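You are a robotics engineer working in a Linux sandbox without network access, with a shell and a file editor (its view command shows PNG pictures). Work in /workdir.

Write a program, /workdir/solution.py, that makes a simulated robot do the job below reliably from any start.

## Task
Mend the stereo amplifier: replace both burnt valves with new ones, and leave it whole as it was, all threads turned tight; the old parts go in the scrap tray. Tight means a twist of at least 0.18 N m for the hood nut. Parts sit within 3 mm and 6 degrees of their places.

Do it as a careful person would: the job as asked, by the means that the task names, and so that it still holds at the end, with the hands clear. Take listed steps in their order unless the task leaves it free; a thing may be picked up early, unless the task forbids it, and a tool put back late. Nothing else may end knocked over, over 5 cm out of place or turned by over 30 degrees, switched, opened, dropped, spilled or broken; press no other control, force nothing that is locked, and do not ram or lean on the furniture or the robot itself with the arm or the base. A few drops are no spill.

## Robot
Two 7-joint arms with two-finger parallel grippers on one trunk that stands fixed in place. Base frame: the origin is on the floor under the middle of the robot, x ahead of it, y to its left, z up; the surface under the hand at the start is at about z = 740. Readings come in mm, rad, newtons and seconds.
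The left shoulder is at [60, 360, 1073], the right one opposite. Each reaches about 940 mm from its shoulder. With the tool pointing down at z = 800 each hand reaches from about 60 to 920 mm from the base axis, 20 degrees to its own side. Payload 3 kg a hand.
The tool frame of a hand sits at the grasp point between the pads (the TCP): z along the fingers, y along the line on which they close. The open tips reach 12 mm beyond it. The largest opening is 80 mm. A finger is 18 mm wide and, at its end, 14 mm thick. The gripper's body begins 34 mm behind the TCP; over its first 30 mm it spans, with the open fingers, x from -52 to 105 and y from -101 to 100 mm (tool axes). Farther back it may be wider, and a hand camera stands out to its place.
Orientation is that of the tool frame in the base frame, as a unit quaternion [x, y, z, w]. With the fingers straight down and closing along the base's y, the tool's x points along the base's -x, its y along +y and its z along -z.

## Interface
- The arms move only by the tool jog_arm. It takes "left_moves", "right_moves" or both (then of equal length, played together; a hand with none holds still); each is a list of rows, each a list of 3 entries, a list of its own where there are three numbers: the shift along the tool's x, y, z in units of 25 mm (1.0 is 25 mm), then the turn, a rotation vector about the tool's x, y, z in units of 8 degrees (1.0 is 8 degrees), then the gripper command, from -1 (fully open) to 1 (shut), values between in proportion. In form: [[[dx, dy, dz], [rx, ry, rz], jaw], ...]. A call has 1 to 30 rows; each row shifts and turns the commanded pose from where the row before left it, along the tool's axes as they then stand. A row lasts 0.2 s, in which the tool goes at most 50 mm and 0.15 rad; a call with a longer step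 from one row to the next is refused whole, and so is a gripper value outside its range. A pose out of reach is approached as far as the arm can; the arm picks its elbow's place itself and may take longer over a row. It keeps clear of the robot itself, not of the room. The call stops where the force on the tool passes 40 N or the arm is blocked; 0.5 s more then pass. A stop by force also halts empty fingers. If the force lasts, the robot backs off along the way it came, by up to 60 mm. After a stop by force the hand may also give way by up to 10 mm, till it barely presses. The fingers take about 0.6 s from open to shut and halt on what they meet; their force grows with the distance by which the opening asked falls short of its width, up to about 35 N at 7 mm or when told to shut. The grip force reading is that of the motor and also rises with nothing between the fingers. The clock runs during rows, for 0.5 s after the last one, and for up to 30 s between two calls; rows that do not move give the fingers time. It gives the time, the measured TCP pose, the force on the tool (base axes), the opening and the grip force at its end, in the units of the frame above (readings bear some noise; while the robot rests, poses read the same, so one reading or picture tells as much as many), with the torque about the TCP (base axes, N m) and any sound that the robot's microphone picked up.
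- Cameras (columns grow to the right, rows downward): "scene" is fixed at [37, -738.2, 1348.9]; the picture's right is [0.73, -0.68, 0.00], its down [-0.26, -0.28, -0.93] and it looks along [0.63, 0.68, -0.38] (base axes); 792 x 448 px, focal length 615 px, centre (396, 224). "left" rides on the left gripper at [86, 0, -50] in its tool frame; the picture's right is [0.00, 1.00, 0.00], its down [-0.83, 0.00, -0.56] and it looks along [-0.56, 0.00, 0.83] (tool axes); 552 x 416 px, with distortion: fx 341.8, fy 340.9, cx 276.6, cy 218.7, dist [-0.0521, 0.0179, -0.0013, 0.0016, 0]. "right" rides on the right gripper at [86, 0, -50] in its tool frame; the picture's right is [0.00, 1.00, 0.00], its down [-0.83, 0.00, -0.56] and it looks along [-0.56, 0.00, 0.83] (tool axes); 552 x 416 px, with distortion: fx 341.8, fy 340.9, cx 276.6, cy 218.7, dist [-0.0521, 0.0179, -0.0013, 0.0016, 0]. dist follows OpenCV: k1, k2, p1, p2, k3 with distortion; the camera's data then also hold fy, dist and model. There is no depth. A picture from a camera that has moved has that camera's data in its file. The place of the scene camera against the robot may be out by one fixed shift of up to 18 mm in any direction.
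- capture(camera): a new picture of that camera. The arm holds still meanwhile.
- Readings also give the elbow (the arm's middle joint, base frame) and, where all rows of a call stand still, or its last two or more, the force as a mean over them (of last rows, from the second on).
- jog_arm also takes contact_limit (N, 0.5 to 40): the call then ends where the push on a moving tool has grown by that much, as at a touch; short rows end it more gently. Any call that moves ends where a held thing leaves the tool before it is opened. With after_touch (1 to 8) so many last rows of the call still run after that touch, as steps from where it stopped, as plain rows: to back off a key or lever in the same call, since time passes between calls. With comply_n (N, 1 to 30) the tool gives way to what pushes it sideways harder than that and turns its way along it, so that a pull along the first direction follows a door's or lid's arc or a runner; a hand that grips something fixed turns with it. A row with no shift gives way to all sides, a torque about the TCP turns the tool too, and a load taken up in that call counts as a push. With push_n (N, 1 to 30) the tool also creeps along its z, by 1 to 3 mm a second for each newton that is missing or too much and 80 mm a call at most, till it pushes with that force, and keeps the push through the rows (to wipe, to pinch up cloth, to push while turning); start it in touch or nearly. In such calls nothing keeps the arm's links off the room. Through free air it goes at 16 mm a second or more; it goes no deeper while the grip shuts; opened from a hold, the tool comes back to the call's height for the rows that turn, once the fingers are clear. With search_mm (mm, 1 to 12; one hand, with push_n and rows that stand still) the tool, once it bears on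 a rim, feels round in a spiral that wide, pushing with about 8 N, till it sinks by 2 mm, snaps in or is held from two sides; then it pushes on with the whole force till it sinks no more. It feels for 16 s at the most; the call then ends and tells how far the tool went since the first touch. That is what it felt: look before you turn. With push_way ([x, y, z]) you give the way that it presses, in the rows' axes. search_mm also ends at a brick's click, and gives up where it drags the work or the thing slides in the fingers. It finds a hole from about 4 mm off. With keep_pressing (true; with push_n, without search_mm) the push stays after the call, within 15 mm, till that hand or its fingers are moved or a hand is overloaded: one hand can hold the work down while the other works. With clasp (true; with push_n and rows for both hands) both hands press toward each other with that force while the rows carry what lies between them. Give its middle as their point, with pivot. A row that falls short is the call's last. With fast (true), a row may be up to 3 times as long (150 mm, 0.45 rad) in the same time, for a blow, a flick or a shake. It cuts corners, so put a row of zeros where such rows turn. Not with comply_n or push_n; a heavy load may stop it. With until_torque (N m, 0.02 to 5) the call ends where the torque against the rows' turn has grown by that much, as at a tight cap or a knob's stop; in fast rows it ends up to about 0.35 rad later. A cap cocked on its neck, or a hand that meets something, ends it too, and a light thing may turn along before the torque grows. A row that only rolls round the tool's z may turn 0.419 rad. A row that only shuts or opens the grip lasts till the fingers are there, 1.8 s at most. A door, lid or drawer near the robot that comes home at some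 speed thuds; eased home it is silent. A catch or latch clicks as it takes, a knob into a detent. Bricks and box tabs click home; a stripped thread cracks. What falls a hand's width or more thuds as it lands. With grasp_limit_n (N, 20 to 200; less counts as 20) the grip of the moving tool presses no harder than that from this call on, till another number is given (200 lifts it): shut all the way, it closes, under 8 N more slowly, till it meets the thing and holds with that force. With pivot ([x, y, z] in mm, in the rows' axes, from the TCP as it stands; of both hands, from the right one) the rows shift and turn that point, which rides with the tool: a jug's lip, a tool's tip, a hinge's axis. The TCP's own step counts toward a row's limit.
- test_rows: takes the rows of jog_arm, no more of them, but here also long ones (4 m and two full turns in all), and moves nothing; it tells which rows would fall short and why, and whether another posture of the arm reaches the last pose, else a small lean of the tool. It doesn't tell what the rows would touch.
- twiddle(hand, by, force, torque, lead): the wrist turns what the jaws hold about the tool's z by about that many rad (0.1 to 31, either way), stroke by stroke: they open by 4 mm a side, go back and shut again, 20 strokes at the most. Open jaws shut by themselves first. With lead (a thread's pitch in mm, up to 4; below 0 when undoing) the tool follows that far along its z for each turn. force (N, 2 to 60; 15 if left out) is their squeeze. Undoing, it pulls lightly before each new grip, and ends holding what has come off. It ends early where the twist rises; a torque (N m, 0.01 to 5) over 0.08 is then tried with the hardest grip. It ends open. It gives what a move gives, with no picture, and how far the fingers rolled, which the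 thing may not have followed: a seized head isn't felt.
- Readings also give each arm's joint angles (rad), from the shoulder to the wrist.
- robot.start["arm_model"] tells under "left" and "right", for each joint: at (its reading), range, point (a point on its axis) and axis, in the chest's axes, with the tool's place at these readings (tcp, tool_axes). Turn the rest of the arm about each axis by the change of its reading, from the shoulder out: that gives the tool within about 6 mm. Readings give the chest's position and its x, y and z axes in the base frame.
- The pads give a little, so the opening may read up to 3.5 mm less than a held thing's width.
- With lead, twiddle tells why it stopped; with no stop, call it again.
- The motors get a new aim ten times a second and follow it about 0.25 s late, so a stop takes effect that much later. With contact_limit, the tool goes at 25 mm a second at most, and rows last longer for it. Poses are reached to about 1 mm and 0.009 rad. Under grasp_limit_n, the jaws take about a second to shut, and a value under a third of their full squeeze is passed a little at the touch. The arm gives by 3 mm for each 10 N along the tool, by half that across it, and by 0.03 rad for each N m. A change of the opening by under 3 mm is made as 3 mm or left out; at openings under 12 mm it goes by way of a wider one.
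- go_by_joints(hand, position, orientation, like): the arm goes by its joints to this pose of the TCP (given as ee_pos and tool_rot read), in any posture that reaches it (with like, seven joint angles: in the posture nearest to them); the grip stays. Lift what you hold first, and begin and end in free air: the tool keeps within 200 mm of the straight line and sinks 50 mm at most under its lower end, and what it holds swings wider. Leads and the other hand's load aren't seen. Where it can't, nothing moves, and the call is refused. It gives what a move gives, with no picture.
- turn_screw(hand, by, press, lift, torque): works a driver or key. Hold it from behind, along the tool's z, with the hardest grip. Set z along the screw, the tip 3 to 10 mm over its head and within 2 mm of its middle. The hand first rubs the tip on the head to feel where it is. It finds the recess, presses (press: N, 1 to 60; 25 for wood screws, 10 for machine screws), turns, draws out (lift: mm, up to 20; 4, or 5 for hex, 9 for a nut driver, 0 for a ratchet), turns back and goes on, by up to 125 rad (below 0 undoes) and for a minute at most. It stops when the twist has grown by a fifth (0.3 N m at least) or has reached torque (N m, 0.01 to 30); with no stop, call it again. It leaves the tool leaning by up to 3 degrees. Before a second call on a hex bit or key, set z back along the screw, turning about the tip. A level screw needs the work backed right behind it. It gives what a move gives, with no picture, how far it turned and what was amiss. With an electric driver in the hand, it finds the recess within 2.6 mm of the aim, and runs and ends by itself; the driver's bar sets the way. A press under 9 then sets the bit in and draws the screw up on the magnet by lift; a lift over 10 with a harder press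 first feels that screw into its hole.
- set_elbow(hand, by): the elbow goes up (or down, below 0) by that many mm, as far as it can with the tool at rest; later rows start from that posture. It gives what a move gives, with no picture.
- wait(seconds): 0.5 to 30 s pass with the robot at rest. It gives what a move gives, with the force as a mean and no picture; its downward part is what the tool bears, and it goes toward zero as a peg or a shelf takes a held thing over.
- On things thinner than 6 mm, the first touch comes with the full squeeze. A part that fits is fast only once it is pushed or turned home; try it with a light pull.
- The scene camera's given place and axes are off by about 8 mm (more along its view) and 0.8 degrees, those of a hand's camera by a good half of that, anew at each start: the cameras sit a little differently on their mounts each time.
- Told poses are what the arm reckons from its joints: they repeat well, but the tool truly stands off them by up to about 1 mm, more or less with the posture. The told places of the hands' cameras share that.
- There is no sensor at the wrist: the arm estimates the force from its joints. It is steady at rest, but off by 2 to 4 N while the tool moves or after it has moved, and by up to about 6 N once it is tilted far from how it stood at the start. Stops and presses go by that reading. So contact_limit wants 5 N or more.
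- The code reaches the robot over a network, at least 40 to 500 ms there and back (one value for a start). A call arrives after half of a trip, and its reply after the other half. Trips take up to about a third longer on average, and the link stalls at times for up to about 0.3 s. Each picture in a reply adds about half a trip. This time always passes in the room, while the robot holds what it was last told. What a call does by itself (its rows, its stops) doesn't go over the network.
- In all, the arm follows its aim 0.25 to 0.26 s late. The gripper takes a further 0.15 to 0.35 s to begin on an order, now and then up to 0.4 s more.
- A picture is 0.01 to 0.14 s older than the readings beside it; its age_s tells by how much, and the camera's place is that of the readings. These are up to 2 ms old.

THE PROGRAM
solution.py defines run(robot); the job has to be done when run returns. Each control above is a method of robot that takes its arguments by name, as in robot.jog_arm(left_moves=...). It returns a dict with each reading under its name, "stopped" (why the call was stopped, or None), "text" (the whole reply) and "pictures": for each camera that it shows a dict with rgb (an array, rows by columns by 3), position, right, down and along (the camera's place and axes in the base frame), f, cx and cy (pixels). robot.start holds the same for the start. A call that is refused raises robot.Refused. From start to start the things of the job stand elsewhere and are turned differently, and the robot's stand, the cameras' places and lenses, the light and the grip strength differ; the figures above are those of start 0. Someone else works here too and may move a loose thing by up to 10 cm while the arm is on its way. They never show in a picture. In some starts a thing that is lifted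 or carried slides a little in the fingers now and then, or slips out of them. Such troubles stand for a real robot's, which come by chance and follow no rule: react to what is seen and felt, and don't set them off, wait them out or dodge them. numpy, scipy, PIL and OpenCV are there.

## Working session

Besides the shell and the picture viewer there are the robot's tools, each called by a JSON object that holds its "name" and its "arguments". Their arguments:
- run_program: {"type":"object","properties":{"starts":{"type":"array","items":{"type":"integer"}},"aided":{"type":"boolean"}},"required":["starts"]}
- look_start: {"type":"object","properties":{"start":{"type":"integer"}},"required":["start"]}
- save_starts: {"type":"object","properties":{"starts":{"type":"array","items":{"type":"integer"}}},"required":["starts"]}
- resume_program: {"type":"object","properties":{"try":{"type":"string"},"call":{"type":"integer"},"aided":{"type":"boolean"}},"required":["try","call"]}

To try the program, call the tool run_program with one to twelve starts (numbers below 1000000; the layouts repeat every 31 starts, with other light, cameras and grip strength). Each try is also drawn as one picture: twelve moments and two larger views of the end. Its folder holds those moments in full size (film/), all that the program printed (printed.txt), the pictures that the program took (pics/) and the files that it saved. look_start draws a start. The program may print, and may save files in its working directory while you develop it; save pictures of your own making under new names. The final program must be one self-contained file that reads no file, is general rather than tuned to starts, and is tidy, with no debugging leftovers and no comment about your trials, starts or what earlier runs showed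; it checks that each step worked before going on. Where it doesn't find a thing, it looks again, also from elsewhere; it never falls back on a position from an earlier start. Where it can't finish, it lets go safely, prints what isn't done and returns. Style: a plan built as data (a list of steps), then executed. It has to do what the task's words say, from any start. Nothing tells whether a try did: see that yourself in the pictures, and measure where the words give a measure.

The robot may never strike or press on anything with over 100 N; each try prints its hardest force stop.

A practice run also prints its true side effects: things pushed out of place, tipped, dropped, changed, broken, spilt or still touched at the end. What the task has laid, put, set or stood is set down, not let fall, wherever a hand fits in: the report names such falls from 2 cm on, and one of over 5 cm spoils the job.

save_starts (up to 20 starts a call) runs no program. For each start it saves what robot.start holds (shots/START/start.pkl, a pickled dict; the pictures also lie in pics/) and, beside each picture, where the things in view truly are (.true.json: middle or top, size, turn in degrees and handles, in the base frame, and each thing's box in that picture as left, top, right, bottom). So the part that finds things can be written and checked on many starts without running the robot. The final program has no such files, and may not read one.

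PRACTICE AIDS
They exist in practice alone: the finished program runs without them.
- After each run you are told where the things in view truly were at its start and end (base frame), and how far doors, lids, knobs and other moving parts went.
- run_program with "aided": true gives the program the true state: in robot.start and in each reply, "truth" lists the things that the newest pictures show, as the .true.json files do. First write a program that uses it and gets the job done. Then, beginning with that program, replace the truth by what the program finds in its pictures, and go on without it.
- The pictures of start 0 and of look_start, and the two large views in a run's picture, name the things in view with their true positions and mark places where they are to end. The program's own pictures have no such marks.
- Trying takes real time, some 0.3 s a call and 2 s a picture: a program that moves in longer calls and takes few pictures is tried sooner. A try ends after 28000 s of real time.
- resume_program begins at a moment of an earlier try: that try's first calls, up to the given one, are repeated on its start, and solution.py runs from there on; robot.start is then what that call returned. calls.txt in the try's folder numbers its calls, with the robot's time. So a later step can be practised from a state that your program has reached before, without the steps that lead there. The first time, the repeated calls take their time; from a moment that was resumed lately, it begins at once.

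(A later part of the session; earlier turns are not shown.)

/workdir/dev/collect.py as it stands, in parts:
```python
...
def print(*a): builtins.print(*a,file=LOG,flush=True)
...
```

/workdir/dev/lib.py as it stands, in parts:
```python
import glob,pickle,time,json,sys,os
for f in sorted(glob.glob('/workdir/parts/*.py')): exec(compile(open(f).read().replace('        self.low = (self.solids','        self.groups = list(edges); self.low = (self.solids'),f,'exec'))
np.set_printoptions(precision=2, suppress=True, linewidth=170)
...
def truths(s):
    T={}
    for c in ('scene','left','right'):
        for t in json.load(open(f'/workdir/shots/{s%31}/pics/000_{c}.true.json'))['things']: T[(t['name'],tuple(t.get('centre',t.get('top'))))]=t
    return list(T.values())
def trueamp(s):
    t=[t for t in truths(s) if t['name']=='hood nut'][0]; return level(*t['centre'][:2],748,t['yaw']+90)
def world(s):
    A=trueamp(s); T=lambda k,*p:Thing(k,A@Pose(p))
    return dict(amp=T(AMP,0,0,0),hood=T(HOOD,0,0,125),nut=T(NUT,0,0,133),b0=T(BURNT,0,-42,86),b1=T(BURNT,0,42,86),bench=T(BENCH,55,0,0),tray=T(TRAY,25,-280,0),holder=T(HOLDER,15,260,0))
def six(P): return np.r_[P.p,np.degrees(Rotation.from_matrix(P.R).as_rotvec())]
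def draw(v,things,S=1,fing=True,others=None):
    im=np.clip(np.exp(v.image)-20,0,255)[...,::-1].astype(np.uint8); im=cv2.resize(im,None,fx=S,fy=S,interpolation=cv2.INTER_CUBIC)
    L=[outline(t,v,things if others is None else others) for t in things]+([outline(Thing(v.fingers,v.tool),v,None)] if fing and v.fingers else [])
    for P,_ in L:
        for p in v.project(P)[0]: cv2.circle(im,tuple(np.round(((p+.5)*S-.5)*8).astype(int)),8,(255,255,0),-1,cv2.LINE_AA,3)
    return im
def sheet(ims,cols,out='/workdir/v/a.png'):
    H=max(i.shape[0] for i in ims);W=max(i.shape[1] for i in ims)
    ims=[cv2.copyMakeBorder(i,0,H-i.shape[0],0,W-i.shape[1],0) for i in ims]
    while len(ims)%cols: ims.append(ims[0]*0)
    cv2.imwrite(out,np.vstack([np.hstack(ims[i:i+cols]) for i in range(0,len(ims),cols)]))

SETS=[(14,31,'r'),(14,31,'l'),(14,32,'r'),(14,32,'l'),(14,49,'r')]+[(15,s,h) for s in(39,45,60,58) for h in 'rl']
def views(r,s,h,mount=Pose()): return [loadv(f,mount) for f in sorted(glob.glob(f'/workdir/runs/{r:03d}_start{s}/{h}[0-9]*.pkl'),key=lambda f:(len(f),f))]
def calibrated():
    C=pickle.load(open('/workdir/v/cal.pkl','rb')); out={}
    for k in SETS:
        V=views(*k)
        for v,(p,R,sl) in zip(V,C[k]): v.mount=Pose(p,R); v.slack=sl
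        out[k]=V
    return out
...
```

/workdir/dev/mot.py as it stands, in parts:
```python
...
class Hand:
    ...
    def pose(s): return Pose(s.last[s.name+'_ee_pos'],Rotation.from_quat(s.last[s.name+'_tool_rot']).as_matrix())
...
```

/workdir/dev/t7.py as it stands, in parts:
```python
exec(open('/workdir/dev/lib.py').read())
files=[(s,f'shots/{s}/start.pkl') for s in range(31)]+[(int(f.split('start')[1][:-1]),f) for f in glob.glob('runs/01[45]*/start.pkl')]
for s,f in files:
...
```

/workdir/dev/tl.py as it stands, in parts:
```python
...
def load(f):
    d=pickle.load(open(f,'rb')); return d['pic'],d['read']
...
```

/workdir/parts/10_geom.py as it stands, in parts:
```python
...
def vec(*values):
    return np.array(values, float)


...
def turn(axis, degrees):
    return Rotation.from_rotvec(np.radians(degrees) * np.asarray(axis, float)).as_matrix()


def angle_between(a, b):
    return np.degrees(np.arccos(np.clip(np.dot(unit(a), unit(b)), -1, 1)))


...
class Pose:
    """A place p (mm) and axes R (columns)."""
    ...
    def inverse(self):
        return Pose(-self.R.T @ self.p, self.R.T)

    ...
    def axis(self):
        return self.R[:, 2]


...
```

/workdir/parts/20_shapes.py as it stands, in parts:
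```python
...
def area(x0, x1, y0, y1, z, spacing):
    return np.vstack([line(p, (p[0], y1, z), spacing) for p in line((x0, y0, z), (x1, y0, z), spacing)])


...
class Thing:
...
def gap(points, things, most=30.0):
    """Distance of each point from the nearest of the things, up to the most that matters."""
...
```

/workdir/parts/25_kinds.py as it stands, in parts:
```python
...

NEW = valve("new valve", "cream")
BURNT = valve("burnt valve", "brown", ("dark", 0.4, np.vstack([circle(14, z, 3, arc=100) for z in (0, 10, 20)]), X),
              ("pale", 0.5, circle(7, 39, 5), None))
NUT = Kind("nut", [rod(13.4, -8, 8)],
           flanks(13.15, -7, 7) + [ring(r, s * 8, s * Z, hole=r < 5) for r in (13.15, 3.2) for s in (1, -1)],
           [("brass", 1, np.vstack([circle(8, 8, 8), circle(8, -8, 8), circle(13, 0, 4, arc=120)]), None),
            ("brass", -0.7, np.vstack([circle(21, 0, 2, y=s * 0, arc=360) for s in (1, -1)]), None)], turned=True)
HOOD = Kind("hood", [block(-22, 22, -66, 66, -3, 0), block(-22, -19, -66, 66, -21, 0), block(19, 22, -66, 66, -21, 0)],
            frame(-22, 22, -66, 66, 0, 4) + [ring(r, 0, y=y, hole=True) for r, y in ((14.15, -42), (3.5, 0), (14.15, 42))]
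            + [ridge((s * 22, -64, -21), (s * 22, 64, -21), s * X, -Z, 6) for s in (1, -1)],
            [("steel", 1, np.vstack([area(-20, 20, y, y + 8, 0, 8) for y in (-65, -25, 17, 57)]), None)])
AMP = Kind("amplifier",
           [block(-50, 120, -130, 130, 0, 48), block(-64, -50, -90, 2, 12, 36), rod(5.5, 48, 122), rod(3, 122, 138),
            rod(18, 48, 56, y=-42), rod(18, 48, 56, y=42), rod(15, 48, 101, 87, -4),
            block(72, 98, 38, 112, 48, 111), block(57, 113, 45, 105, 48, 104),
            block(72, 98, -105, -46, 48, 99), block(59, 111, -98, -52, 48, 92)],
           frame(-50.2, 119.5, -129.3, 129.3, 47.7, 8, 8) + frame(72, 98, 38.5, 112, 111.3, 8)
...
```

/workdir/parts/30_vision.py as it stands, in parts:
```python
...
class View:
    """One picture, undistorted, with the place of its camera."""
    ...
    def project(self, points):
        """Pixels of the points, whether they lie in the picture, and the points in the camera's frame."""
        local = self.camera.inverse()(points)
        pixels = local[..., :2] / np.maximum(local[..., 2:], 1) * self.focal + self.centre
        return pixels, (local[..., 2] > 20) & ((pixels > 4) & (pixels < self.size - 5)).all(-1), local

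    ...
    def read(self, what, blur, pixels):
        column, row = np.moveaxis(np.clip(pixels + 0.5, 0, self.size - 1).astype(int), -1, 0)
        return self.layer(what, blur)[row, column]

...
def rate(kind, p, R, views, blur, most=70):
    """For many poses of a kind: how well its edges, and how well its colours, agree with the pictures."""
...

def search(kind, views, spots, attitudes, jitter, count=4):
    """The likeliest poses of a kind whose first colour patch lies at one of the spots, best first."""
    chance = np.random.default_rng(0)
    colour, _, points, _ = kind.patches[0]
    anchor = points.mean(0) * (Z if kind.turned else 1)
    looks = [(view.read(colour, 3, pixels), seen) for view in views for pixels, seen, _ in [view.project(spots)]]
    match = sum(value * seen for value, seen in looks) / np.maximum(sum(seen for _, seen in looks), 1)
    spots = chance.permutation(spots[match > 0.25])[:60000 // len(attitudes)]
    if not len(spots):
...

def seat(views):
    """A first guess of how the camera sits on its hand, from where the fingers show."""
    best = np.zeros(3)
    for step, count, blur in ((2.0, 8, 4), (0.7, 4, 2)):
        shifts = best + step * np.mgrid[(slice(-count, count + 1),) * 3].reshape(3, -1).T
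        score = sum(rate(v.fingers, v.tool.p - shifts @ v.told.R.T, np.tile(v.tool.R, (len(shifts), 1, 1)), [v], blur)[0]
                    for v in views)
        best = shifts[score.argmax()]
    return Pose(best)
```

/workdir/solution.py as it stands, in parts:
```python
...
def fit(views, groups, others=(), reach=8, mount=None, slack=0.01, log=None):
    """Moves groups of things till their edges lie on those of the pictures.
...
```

```bash
cd /workdir && cat > dev/t8.py <<'E'
exec(open('/workdir/dev/lib.py').read())
C=pickle.load(open('/workdir/v/cal.pkl','rb'))
for k in SETS:
    r,s,h=k; t=time.time()
    st=pickle.load(open(f'runs/{r:03d}_start{s}/start.pkl','rb')); S={n:View(p,opening=None if n=='scene' else st[n+'_width']) for n,p in st['pictures'].items()}
    for n in('left','right'): S[n].mount=seat([S[n]])
    m0=S['left' if h=='l' else 'right'].mount
    P0=search(AMP,list(S.values()),area(200,1000,-800,800,796,12),np.array([turn(Z,a) for a in range(-90,91,7)]),vec(10,10,0,0,0,4))[0]
    ref=Pose(*C[k][0][:2]); A=trueamp(s)
    print(k,'seat',m0.p-ref.p,'coarse',six(A.inverse()@P0)[[0,1,5]])
    for n in (2,3,4):
        V=views(*k,m0)[:n]
        P=search(AMP,V,P0(area(-15,15,-15,15,48,5)+vec(*AMP.patches[0][2].mean(0)[:2],0)),np.array([turn(Z,P0.yaw+a) for a in(-4,0,4)]),vec(5,5,0,0,0,2),1)[0]
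        T=[Thing(kd,P@Pose(p)) for kd,p in((AMP,(0,0,0)),(HOOD,(0,0,125)),(NUT,(0,0,133)),(BURNT,(0,-42,86)),(BURNT,(0,42,86)))]
        for reach in (8,4): res=fit(V,[(T,T[0].pose,vec(10,10,6,.1,.1,4))],(),reach,vec(2,2,2,.6,.6,.6),0.5)
        print('   ',n,six(A.inverse()@T[0].pose)[[0,1,2,5]],'dmount',six(ref.inverse()@V[0].mount),np.array(res)[:,0])
E
python dev/t8.py
```

```text
(14, 31, 'r') seat [ 0.85 -0.41 -0.13] coarse [ 3.07 -3.51  0.98]
    2 [-0.84 -0.17  0.85 -0.06] dmount [ 0.03  0.06  0.    0.03 -0.03 -0.02] [0.94 0.99]
    3 [-0.79 -0.22  0.6  -0.06] dmount [ 0.07  0.09 -0.01  0.05 -0.05 -0.02] [0.95 0.99]
    4 [-0.74 -0.15  0.46 -0.07] dmount [ 0.1   0.06 -0.    0.02 -0.06 -0.01] [0.95 0.99]
(14, 31, 'l') seat [-2.69  1.44  3.84] coarse [ 3.07 -3.51  0.98]
    2 [ 3.35 -1.73 -3.17  0.03] dmount [-2.35  1.59  4.17 -0.03  0.03  0.03] [0.95 0.78]
    3 [ 1.31 -2.28 -3.19  0.04] dmount [-2.32  1.67  4.13  0.02 -0.    0.02] [0.95 0.79]
    4 [ 0.52 -1.46 -3.17  0.01] dmount [-2.26  1.65  4.14  0.01 -0.01  0.06] [0.96 0.79]
(14, 32, 'r') seat [ 0.1   0.27 -0.58] coarse [-1.82  0.37  0.25]Traceback (most recent call last):
  File "/workdir/dev/t8.py", line 13, in <module>
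    P=search(AMP,V,P0(area(-15,15,-15,15,48,5)+vec(*AMP.patches[0][2].mean(0)[:2],0)),np.array([turn(Z,P0.yaw+a) for a in(-4,0,4)]),vec(5,5,0,0,0,2),1)[0]
      ~~~~~~~~~~~~~~~~~~~~~~~~~~~~~~~~~~~~~~~~~~~~~~~~~~~~~~~~~~~~~~~~~~~~~~~~~~~~~~~~~~~~~~~~~~~~~~~~~~~~~~~~~~~~~~~~~~~~~~~~~~~~~~~~~~~~~~~~~~~~~~~~~^^^
IndexError: list index out of range
```

```bash
cd /workdir && python - <<'E'
s=open('parts/30_vision.py').read()
i=s.index("def search(kind"); j=s.index("def seat(")
s=s[:i]+'''def hone(kind, views, p, R, jitter, axes=np.eye(3), count=1):
    """Breeds the best of the given poses, shaken along the axes by less and less; gives the winners."""
    chance = np.random.default_rng(0)
    ends = np.array([kind.low, kind.high]) * (Z if kind.turned else 1)
    cell = np.ptp(kind.edges[:, :3], axis=0).max() / 6
    for blur, keep, scale in ((4, 120, 1.0), (3, 50, 0.7), (2, 24, 0.4), (1.5, 12, 0.2), (1, count, 0)):
        score = np.concatenate([sum(rate(kind, p[i:i + 3000], R[i:i + 3000], views, blur))
                                for i in range(0, len(p), 3000)])
        marks_ = (p[:, None] + ends @ R.transpose(0, 2, 1)).reshape(-1, 6)
        best = []
        while len(best) < keep and score.max() > -9:
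            best.append(score.argmax())
            score[np.linalg.norm(marks_ - marks_[best[-1]], axis=1) < cell * (1.3 - scale * 0.6)] = -9
        if not scale:
            return [Pose(p[i], R[i]) for i in best]
        brood = 3000 // len(best)
        p, R = np.repeat(p[best], brood, 0), np.repeat(R[best], brood, 0)
        noise = chance.normal(size=(len(p), 6)) * jitter * scale * (np.arange(len(p)) % brood > 0)[:, None]
        twist = Rotation.from_rotvec(np.radians(noise[:, 3:] @ axes.T)).as_matrix()
        p, R = p + noise[:, :3] @ axes.T + (R - twist @ R) @ kind.anchor, twist @ R


def search(kind, views, spots, attitudes, jitter, count=1):
    """The likeliest poses of a kind whose first colour patch lies at one of the spots, best first."""
    looks = [(view.read(kind.patches[0][0], 3, pixels), seen)
             for view in views for pixels, seen, _ in [view.project(spots)]]
    match = sum(value * seen for value, seen in looks) / np.maximum(sum(seen for _, seen in looks), 1)
    spots = np.random.default_rng(0).permutation(spots[match > 0.25])[:60000 // len(attitudes)]
    if not len(spots):
        return []
    R = np.tile(attitudes, (len(spots), 1, 1))
    return hone(kind, views, np.repeat(spots, len(attitudes), 0) - R @ kind.anchor, R, jitter, count=count)


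'''+s[j:]
open('parts/30_vision.py','w').write(s)
s=open('parts/20_shapes.py').read()
s=s.replace("        self.low = (self.solids","        self.anchor = patches[0][2].mean(0) * (Z if turned else 1) if patches else np.zeros(3)\n        self.low = (self.solids")
s+='''

def tops(points, things):
    """The highest surface over or just under each of the points."""
    columns = points[:, None] + np.arange(140, -13, -2)[:, None] * Z
    inside = gap(columns, things, 2.0) < 1
    return columns[np.arange(len(points)), inside.argmax(1)][inside.any(1)]
'''
open('parts/20_shapes.py','w').write(s)
E
cat > dev/t10.py <<'E'
exec(open('/workdir/dev/lib.py').read())
C=calibrated(); ref=pickle.load(open('v/valves.pkl','rb'))
ATT=np.array([Z*0+np.eye(3)]+[turn(Z,a)@turn(Y,t) for t,st in((30,45),(60,20),(91,12),(112,20)) for a in range(0,360,st)])
for k,V in C.items():
    if (k[2]=='l')==(k[1]==49): continue
    W=world(k[1]); B=W['bench'].pose; t=time.time()
    spots=tops(B(area(-200,200,-450,450,0,6)),[W[n] for n in('amp','holder','tray','bench')])+14*Z; t1=time.time()
    for VV in (V[-3:],V[-3:-1],V[-1:]):
        t1=time.time()
        r=search(NEW,VV,spots,ATT,vec(3,3,3,7,7,7),5); t2=time.time(); print(k,len(VV),'%.1f'%(t2-t1))
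        for P in r:
            e,c=rate(NEW,P.p[None],P.R[None],VV,1.5); th=Thing(NEW,P)
            s=fit(VV,[([th],Pose(P.p),vec(3,3,2,5,5,5))],list(W.values()),4)[0]
            d=min((np.linalg.norm(th.pose.p-p),angle_between(th.pose.axis,R[:,2])) for p,R in ref[k[1]])
            print('    ',np.r_[e,c,s],np.array(d))
E
python dev/t10.py
```

```text
(14, 31, 'l') 3 2.3
     [  0.61   0.97   0.87 166.  ] [0.47 0.88]
     [  0.59   0.94   0.87 156.  ] [0.24 0.53]
     [  0.5    0.98   0.87 164.  ] [0.63 0.97]
     [  0.5    0.96   0.87 169.  ] [0.54 0.96]
     [  0.49   0.93   0.88 156.  ] [0.92 0.81]
(14, 31, 'l') 2 1.2
     [  0.61   0.97   0.87 103.  ] [0.52 0.79]
     [  0.59   0.92   0.89 104.  ] [0.63 1.33]
     [  0.54   0.97   0.87 110.  ] [0.89 0.97]
     [  0.53   0.96   0.87 110.  ] [1.03 0.74]
     [  0.49   0.96   0.85 104.  ] [2.21 2.9 ]
(14, 31, 'l') 1 0.4
     [ 0.64  0.98  0.82 54.  ] [4.18 2.3 ]
     [ 0.61  0.97  0.86 60.  ] [3.92 1.11]
     [ 0.59  0.98  0.87 58.  ] [2.61 1.09]
     [ 0.53  0.99  0.83 52.  ] [3.86 1.91]
     [ 0.57  0.96  0.86 59.  ] [6.52 1.54]
(14, 32, 'l') 3 2.1
     [  0.65   0.96   0.85 164.  ] [0.23 0.11]
     [  0.6    0.97   0.85 164.  ] [0.72 0.21]
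     [  0.53   0.98   0.84 164.  ] [1.15 0.44]
     [  0.53   0.97   0.84 164.  ] [0.78 0.25]
     [  0.48   0.98   0.61 149.  ] [17.58 48.46]
(14, 32, 'l') 2 1.1
     [  0.65   0.98   0.85 104.  ] [1.7 1. ]
     [  0.61   0.98   0.83 104.  ] [1.71 1.36]
     [  0.61   0.97   0.85 112.  ] [3.84 0.68]
     [  0.56   0.98   0.83 111.  ] [5.01 1.23]
     [  0.55   0.98   0.83 104.  ] [2.3  0.16]
(14, 32, 'l') 1 0.3
     [ 0.6   0.97  0.85 60.  ] [0.99 0.46]
     [ 0.61  0.96  0.85 60.  ] [3.76 0.92]
     [ 0.54  0.98  0.7  51.  ] [15.31 42.02]
     [ 0.58  0.95  0.84 60.  ] [3.46 0.34]
     [ 0.55  0.95  0.63 49.  ] [17.97 57.95]
(14, 49, 'r') 3 1.4
     [  0.63   0.87   0.8  164.  ] [0.15 0.26]
     [  0.56   0.88   0.81 164.  ] [1.46 0.33]
     [  0.48   0.9    0.81 158.  ] [1.35 0.47]
     [  0.44   0.93   0.8  164.  ] [0.91 0.23]
     [  0.58   0.79   0.66 166.  ] [1.52 0.38]
(14, 49, 'r') 2 0.7
     [  0.63   0.87   0.78 112.  ] [0.25 0.09]
     [  0.47   0.93   0.79 112.  ] [2.1  0.03]
     [  0.54   0.86   0.76 104.  ] [2.54 2.62]
     [  0.52   0.89   0.78 112.  ] [2.6 0.3]
     [  0.59   0.8    0.69 120.  ] [1.29 0.51]
(14, 49, 'r') 1 0.3
     [ 0.69  0.88  0.85 52.  ] [6.23 1.57]
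     [ 0.67  0.89  0.85 52.  ] [0.68 0.43]
     [ 0.55  0.9   0.85 52.  ] [3.55 1.98]
     [ 0.5   0.9   0.85 52.  ] [3.88 1.04]
     [ 0.45  0.93  0.63 57.  ] [11.33 15.42]
(15, 39, 'l') 3 1.0
     [  0.69   0.99   0.88 156.  ] [0.15 0.19]
     [  0.63   0.99   0.88 156.  ] [1.38 0.27]
     [  0.58   0.99   0.88 156.  ] [0.85 1.48]
     [  0.54   0.99   0.88 164.  ] [0.69 1.44]
     [  0.5    0.99   0.88 156.  ] [0.69 0.32]
(15, 39, 'l') 2 0.3
     [  0.7    0.99   0.88 104.  ] [0.37 1.12]
     [  0.7    0.99   0.91 104.  ] [2.69 0.05]
     [  0.58   0.98   0.89 104.  ] [0.47 0.32]
     [  0.53   0.99   0.9  104.  ] [1.97 2.71]
     [  0.53   0.99   0.89 104.  ] [3.11 0.68]
(15, 39, 'l') 1 0.2
     [ 0.7   0.99  0.87 52.  ] [8.44 0.73]
     [ 0.67  0.98  0.87 52.  ] [2.05 0.12]
     [ 0.62  0.98  0.87 52.  ] [4.19 0.84]
     [ 0.56  0.99  0.88 52.  ] [0.96 3.46]
     [ 0.52  0.99  0.79 52.  ] [8.8  9.54]
(15, 45, 'l') 3 1.8
     [  0.63   1.     0.86 164.  ] [0.41 0.29]
     [  0.54   1.     0.85 164.  ] [0.71 0.35]
     [  0.54   1.     0.86 164.  ] [0.96 0.57]
     [  0.6    0.93   0.85 174.  ] [0.44 0.74]
     [  0.52   1.     0.85 164.  ] [0.57 0.25]
(15, 45, 'l') 2 0.9
     [  0.63   1.     0.86 112.  ] [1.59 0.43]
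     [  0.56   1.     0.86 112.  ] [0.38 0.21]
     [  0.55   0.99   0.86 112.  ] [3.99 0.55]
     [  0.59   0.94   0.85 116.  ] [0.27 0.61]
     [  0.55   1.     0.86 112.  ] [1.08 0.23]
(15, 45, 'l') 1 0.3
     [ 0.69  1.    0.85 52.  ] [4.6  2.51]
     [ 0.67  1.    0.85 52.  ] [0.68 0.53]
     [ 0.65  1.    0.84 52.  ] [6.19 0.74]
     [ 0.65  0.94  0.89 58.  ] [1.88 1.1 ]
     [ 0.54  1.    0.84 52.  ] [6.24 2.95]
(15, 60, 'l') 3 1.4
     [  0.66   0.97   0.81 156.  ] [1.11 2.19]
     [  0.59   0.96   0.81 172.  ] [1.11 2.43]
     [  0.57   0.99   0.82 174.  ] [1.22 0.58]
     [  0.56   0.99   0.82 174.  ] [1.47 0.81]
     [  0.52   0.99   0.83 174.  ] [0.33 0.38]
(15, 60, 'l') 2 0.6
     [  0.66   0.96   0.84 104.  ] [1.31 2.57]
     [  0.58   0.99   0.82 116.  ] [0.25 0.59]
     [  0.6    0.99   0.82 116.  ] [0.39 0.73]
     [  0.59   0.96   0.82 104.  ] [2.81 2.68]
     [  0.58   0.99   0.82 115.  ] [2.58 0.8 ]
(15, 60, 'l') 1 0.2
     [ 0.68  0.98  0.77 52.  ] [5.41 1.33]
     [ 0.63  0.99  0.79 52.  ] [2.6  2.44]
     [ 0.58  0.99  0.86 58.  ] [4.28 0.77]
     [ 0.58  0.99  0.86 58.  ] [2.   0.97]
     [ 0.59  0.99  0.7  58.  ] [ 4.51 10.93]
(15, 58, 'l') 3 2.2
     [  0.67   1.     0.81 158.  ] [0.49 0.78]
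     [  0.65   0.99   0.89 174.  ] [0.5  0.18]
     [  0.62   0.98   0.87 170.  ] [1.   0.21]
     [  0.6    0.98   0.81 156.  ] [2.25 1.19]
     [  0.56   0.99   0.82 156.  ] [2.05 1.45]
(15, 58, 'l') 2 1.3
     [  0.66   0.99   0.83 104.  ] [2.56 1.42]
     [  0.65   0.99   0.82 106.  ] [2.54 0.36]
     [  0.67   0.99   0.88 118.  ] [0.55 0.24]
     [  0.65   0.98   0.86 112.  ] [2.52 0.5 ]
     [  0.57   0.98   0.87 112.  ] [0.57 0.29]
(15, 58, 'l') 1 0.3
     [ 0.7   1.    0.81 52.  ] [3.49 1.63]
     [ 0.65  1.    0.79 52.  ] [4.91 1.58]
     [ 0.63  0.99  0.87 57.  ] [5.95 1.34]
     [ 0.62  0.99  0.88 58.  ] [0.32 0.16]
     [ 0.63  0.99  0.87 57.  ] [6.66 0.93]
```

```bash
cd /workdir && cat > dev/t11.py <<'E'
exec(open('/workdir/dev/lib.py').read())
out={}; ims=[]
for s in range(31):
    st=pickle.load(open(f'shots/{s}/start.pkl','rb')); S={n:View(p,opening=None if n=='scene' else st[n+'_width']) for n,p in st['pictures'].items()}
    for n in('left','right'): S[n].mount=seat([S[n]])
    A=trueamp(s); L=[]
    for t in [t for t in truths(s) if t['name']=='new valve']:
        c=vec(*t['centre']); best=(-9,)
        for n,v in S.items():
            if not v.project(c)[1]: continue
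            R=np.array([turn(Z,a)@turn(Y,t['tilt']) for a in range(0,360,6)]); g=np.mgrid[-6:7:2,-6:7:2,0:1].reshape(3,-1).T*(1 if n!='scene' else 2.5)
            p=np.repeat(c+g,len(R),0); RR=np.tile(R,(len(g),1,1)); sc=sum(rate(NEW,p,RR,[v],1.5))-(n=='scene')*.3; i=sc.argmax()
            if sc[i]>best[0]: best=(sc[i],n,Pose(p[i],RR[i]))
        sc,n,P=best; az=np.degrees(np.arctan2(P.axis[1],P.axis[0]))
        print(s,'amp',A.p[:2],'uv',A.inverse()(c),'tilt',t['tilt'],'az',round(az),'yaw',t['yaw'],n,round(sc,2)); L.append((c,P.R))
        v=S[n]; px=v.project(P.p)[0].astype(int); im=draw(v,[Thing(NEW,P)],2,False); x,y=np.clip(px*2-75,0,np.array(im.shape[1::-1])-150); ims.append(cv2.putText(im[y:y+150,x:x+150].copy(),str(s),(2,14),0,.5,(0,255,255)))
    out[s]=L
pickle.dump(out,open('v/allvalves.pkl','wb')); sheet(ims,10)
E
python dev/t11.py
```

```text
0 amp [754.  52.] uv [ 62. 303.  15.] tilt 92 az 78 yaw 1.0 left 1.42
0 amp [754.  52.] uv [ 93. 201.  15.] tilt 92 az -144 yaw 138.0 left 1.22
1 amp [654. -98.] uv [ 84. 317.  16.] tilt 92 az 84 yaw 84.0 left 1.52
1 amp [654. -98.] uv [ 12. 170.  29.] tilt 59 az -84 yaw 6.0 left 1.25
2 amp [554.   2.] uv [ 77. 257.  16.] tilt 92 az 90 yaw 92.0 left 1.52
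2 amp [554.   2.] uv [ 20. 187.  16.] tilt 92 az 0 yaw 0.0 scene 0.72
3 amp [604.   2.] uv [-59. 220.  16.] tilt 92 az -72 yaw 95.0 scene 0.73
3 amp [604.   2.] uv [ 38. 190.  16.] tilt 92 az 6 yaw 5.0 left 1.5
4 amp [ 604. -148.] uv [ 37. 330.  16.] tilt 92 az 150 yaw 154.0 left 1.38
4 amp [ 604. -148.] uv [ 47. 192.  16.] tilt 92 az 0 yaw -2.0 left 1.31
5 amp [604.  52.] uv [-13. 340.  15.] tilt 92 az -30 yaw 51.0 left 1.54
5 amp [604.  52.] uv [ 68. 212.  15.] tilt 92 az 48 yaw -35.0 left 1.45
6 amp [654. -48.] uv [-55. 347.  16.] tilt 92 az 120 yaw 124.0 left 1.56
6 amp [654. -48.] uv [ -1. 189.  16.] tilt 92 az 174 yaw 177.0 right 1.2
7 amp [654. -48.] uv [-49. 322.  16.] tilt 92 az 84 yaw 85.0 left 1.51
7 amp [654. -48.] uv [-42. 213.  16.] tilt 92 az -126 yaw -124.0 left 1.39
8 amp [704.   2.] uv [ 10. 336.  16.] tilt 92 az 12 yaw 10.0 left 1.48
8 amp [704.   2.] uv [ 15. 232.  50.] tilt 0 az 0 yaw -90.0 left 0.9
9 amp [704.   2.] uv [ 34. 358.  16.] tilt 92 az 36 yaw 37.0 left 1.43
9 amp [704.   2.] uv [-13. 165.  16.] tilt 92 az 150 yaw 154.0 left 1.19
10 amp [704. -48.] uv [-31. 335.  16.] tilt 92 az -120 yaw -119.0 left 1.09
10 amp [704. -48.] uv [-53. 184.  16.] tilt 92 az -174 yaw -170.0 left 1.33
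11 amp [654. -48.] uv [-24. 334.  16.] tilt 92 az 174 yaw 176.0 left 1.47
11 amp [654. -48.] uv [ 60. 176.  16.] tilt 92 az 138 yaw 142.0 left 1.23
12 amp [654.  52.] uv [ 60. 293.  16.] tilt 92 az -84 yaw -86.0 left 1.43
12 amp [654.  52.] uv [ 93. 195.  16.] tilt 92 az -162 yaw -162.0 left 1.08
13 amp [504. -48.] uv [ 51. 356.  16.] tilt 92 az -150 yaw -147.0 left 1.43
13 amp [504. -48.] uv [-54. 200.  16.] tilt 92 az -132 yaw -42.0 scene 0.2
14 amp [604.  52.] uv [-100.  237.   13.] tilt 105 az 174 yaw 138.0 scene 0.67
14 amp [604.  52.] uv [ 79. 202.  15.] tilt 92 az -102 yaw 179.0 left 1.32
15 amp [654. -48.] uv [ 89. 320.  16.] tilt 92 az -42 yaw -38.0 left 1.39
15 amp [654. -48.] uv [-26. 190.  16.] tilt 92 az 102 yaw 110.0 left 1.28
16 amp [454.   2.] uv [ 15. 373.  16.] tilt 92 az -48 yaw -46.0 left 1.58
16 amp [454.   2.] uv [ 30. 165.  16.] tilt 92 az -12 yaw -18.0 left 1.46
17 amp [704.  52.] uv [-72. 281.  16.] tilt 92 az 96 yaw 93.0 left 1.6
17 amp [704.  52.] uv [ 90. 184.  16.] tilt 92 az 162 yaw 169.0 right 1.22
18 amp [ 499. -426.] uv [-55.86 337.29  15.  ] tilt 92 az 18 yaw 112.0 right 1.37
18 amp [ 499. -426.] uv [ 16.97 181.02  15.  ] tilt 92 az -54 yaw -140.0 left 1.55
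19 amp [604. -48.] uv [ -5. 358.  15.] tilt 92 az 18 yaw -68.0 left 1.08
19 amp [604. -48.] uv [-37. 233.  15.] tilt 92 az 60 yaw 146.0 scene 0.79
20 amp [754.   2.] uv [ 34. 330.  16.] tilt 92 az 174 yaw 177.0 left 0.98
20 amp [754.   2.] uv [ 54. 203.  16.] tilt 92 az 60 yaw 59.0 right 1.48
21 amp [654. -48.] uv [-50. 285.  16.] tilt 92 az -138 yaw -134.0 left 1.31
21 amp [654. -48.] uv [ -5. 169.  16.] tilt 92 az -48 yaw -47.0 left 1.4
22 amp [654.   2.] uv [ 69. 342.  16.] tilt 92 az -144 yaw -145.0 left 1.08
22 amp [654.   2.] uv [ 69. 176.  16.] tilt 92 az -102 yaw -95.0 left 1.37
23 amp [654.   2.] uv [-68. 238.  15.] tilt 92 az 168 yaw 94.0 left 1.4
23 amp [654.   2.] uv [ 68. 199.  15.] tilt 92 az -162 yaw -85.0 left 1.25
24 amp [704.  52.] uv [ 33. 378.  15.] tilt 92 az 42 yaw -35.0 left 1.47
24 amp [704.  52.] uv [ 66. 196.  15.] tilt 92 az 108 yaw -168.0 left 1.3
25 amp [704.   2.] uv [-15. 329.  16.] tilt 92 az 174 yaw 176.0 left 1.3
25 amp [704.   2.] uv [ 44. 179.  16.] tilt 92 az 180 yaw -180.0 left 1.2
26 amp [754.  52.] uv [-50. 327.  16.] tilt 92 az -72 yaw -68.0 left 1.54
26 amp [754.  52.] uv [ 27. 171.  16.] tilt 92 az -30 yaw -34.0 left 1.36
27 amp [504.  52.] uv [-68. 332.  16.] tilt 92 az 108 yaw 110.0 left 1.6
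27 amp [504.  52.] uv [ 77. 165.  16.] tilt 92 az -156 yaw -152.0 left 1.18
28 amp [604. -48.] uv [-35. 360.  16.] tilt 92 az -78 yaw -76.0 left 1.46
28 amp [604. -48.] uv [ 73. 233.  16.] tilt 92 az -126 yaw -120.0 left 1.33
29 amp [604.  52.] uv [ 63. 331.  19.] tilt 98 az 54 yaw 43.0 left 1.45
29 amp [604.  52.] uv [-37. 170.  16.] tilt 92 az 180 yaw -178.0 left 1.4
30 amp [ 704. -148.] uv [ 91. 353.  16.] tilt 92 az 60 yaw 60.0 left 1.48
30 amp [ 704. -148.] uv [ 93. 234.  16.] tilt 92 az -42 yaw -39.0 left 1.41
```

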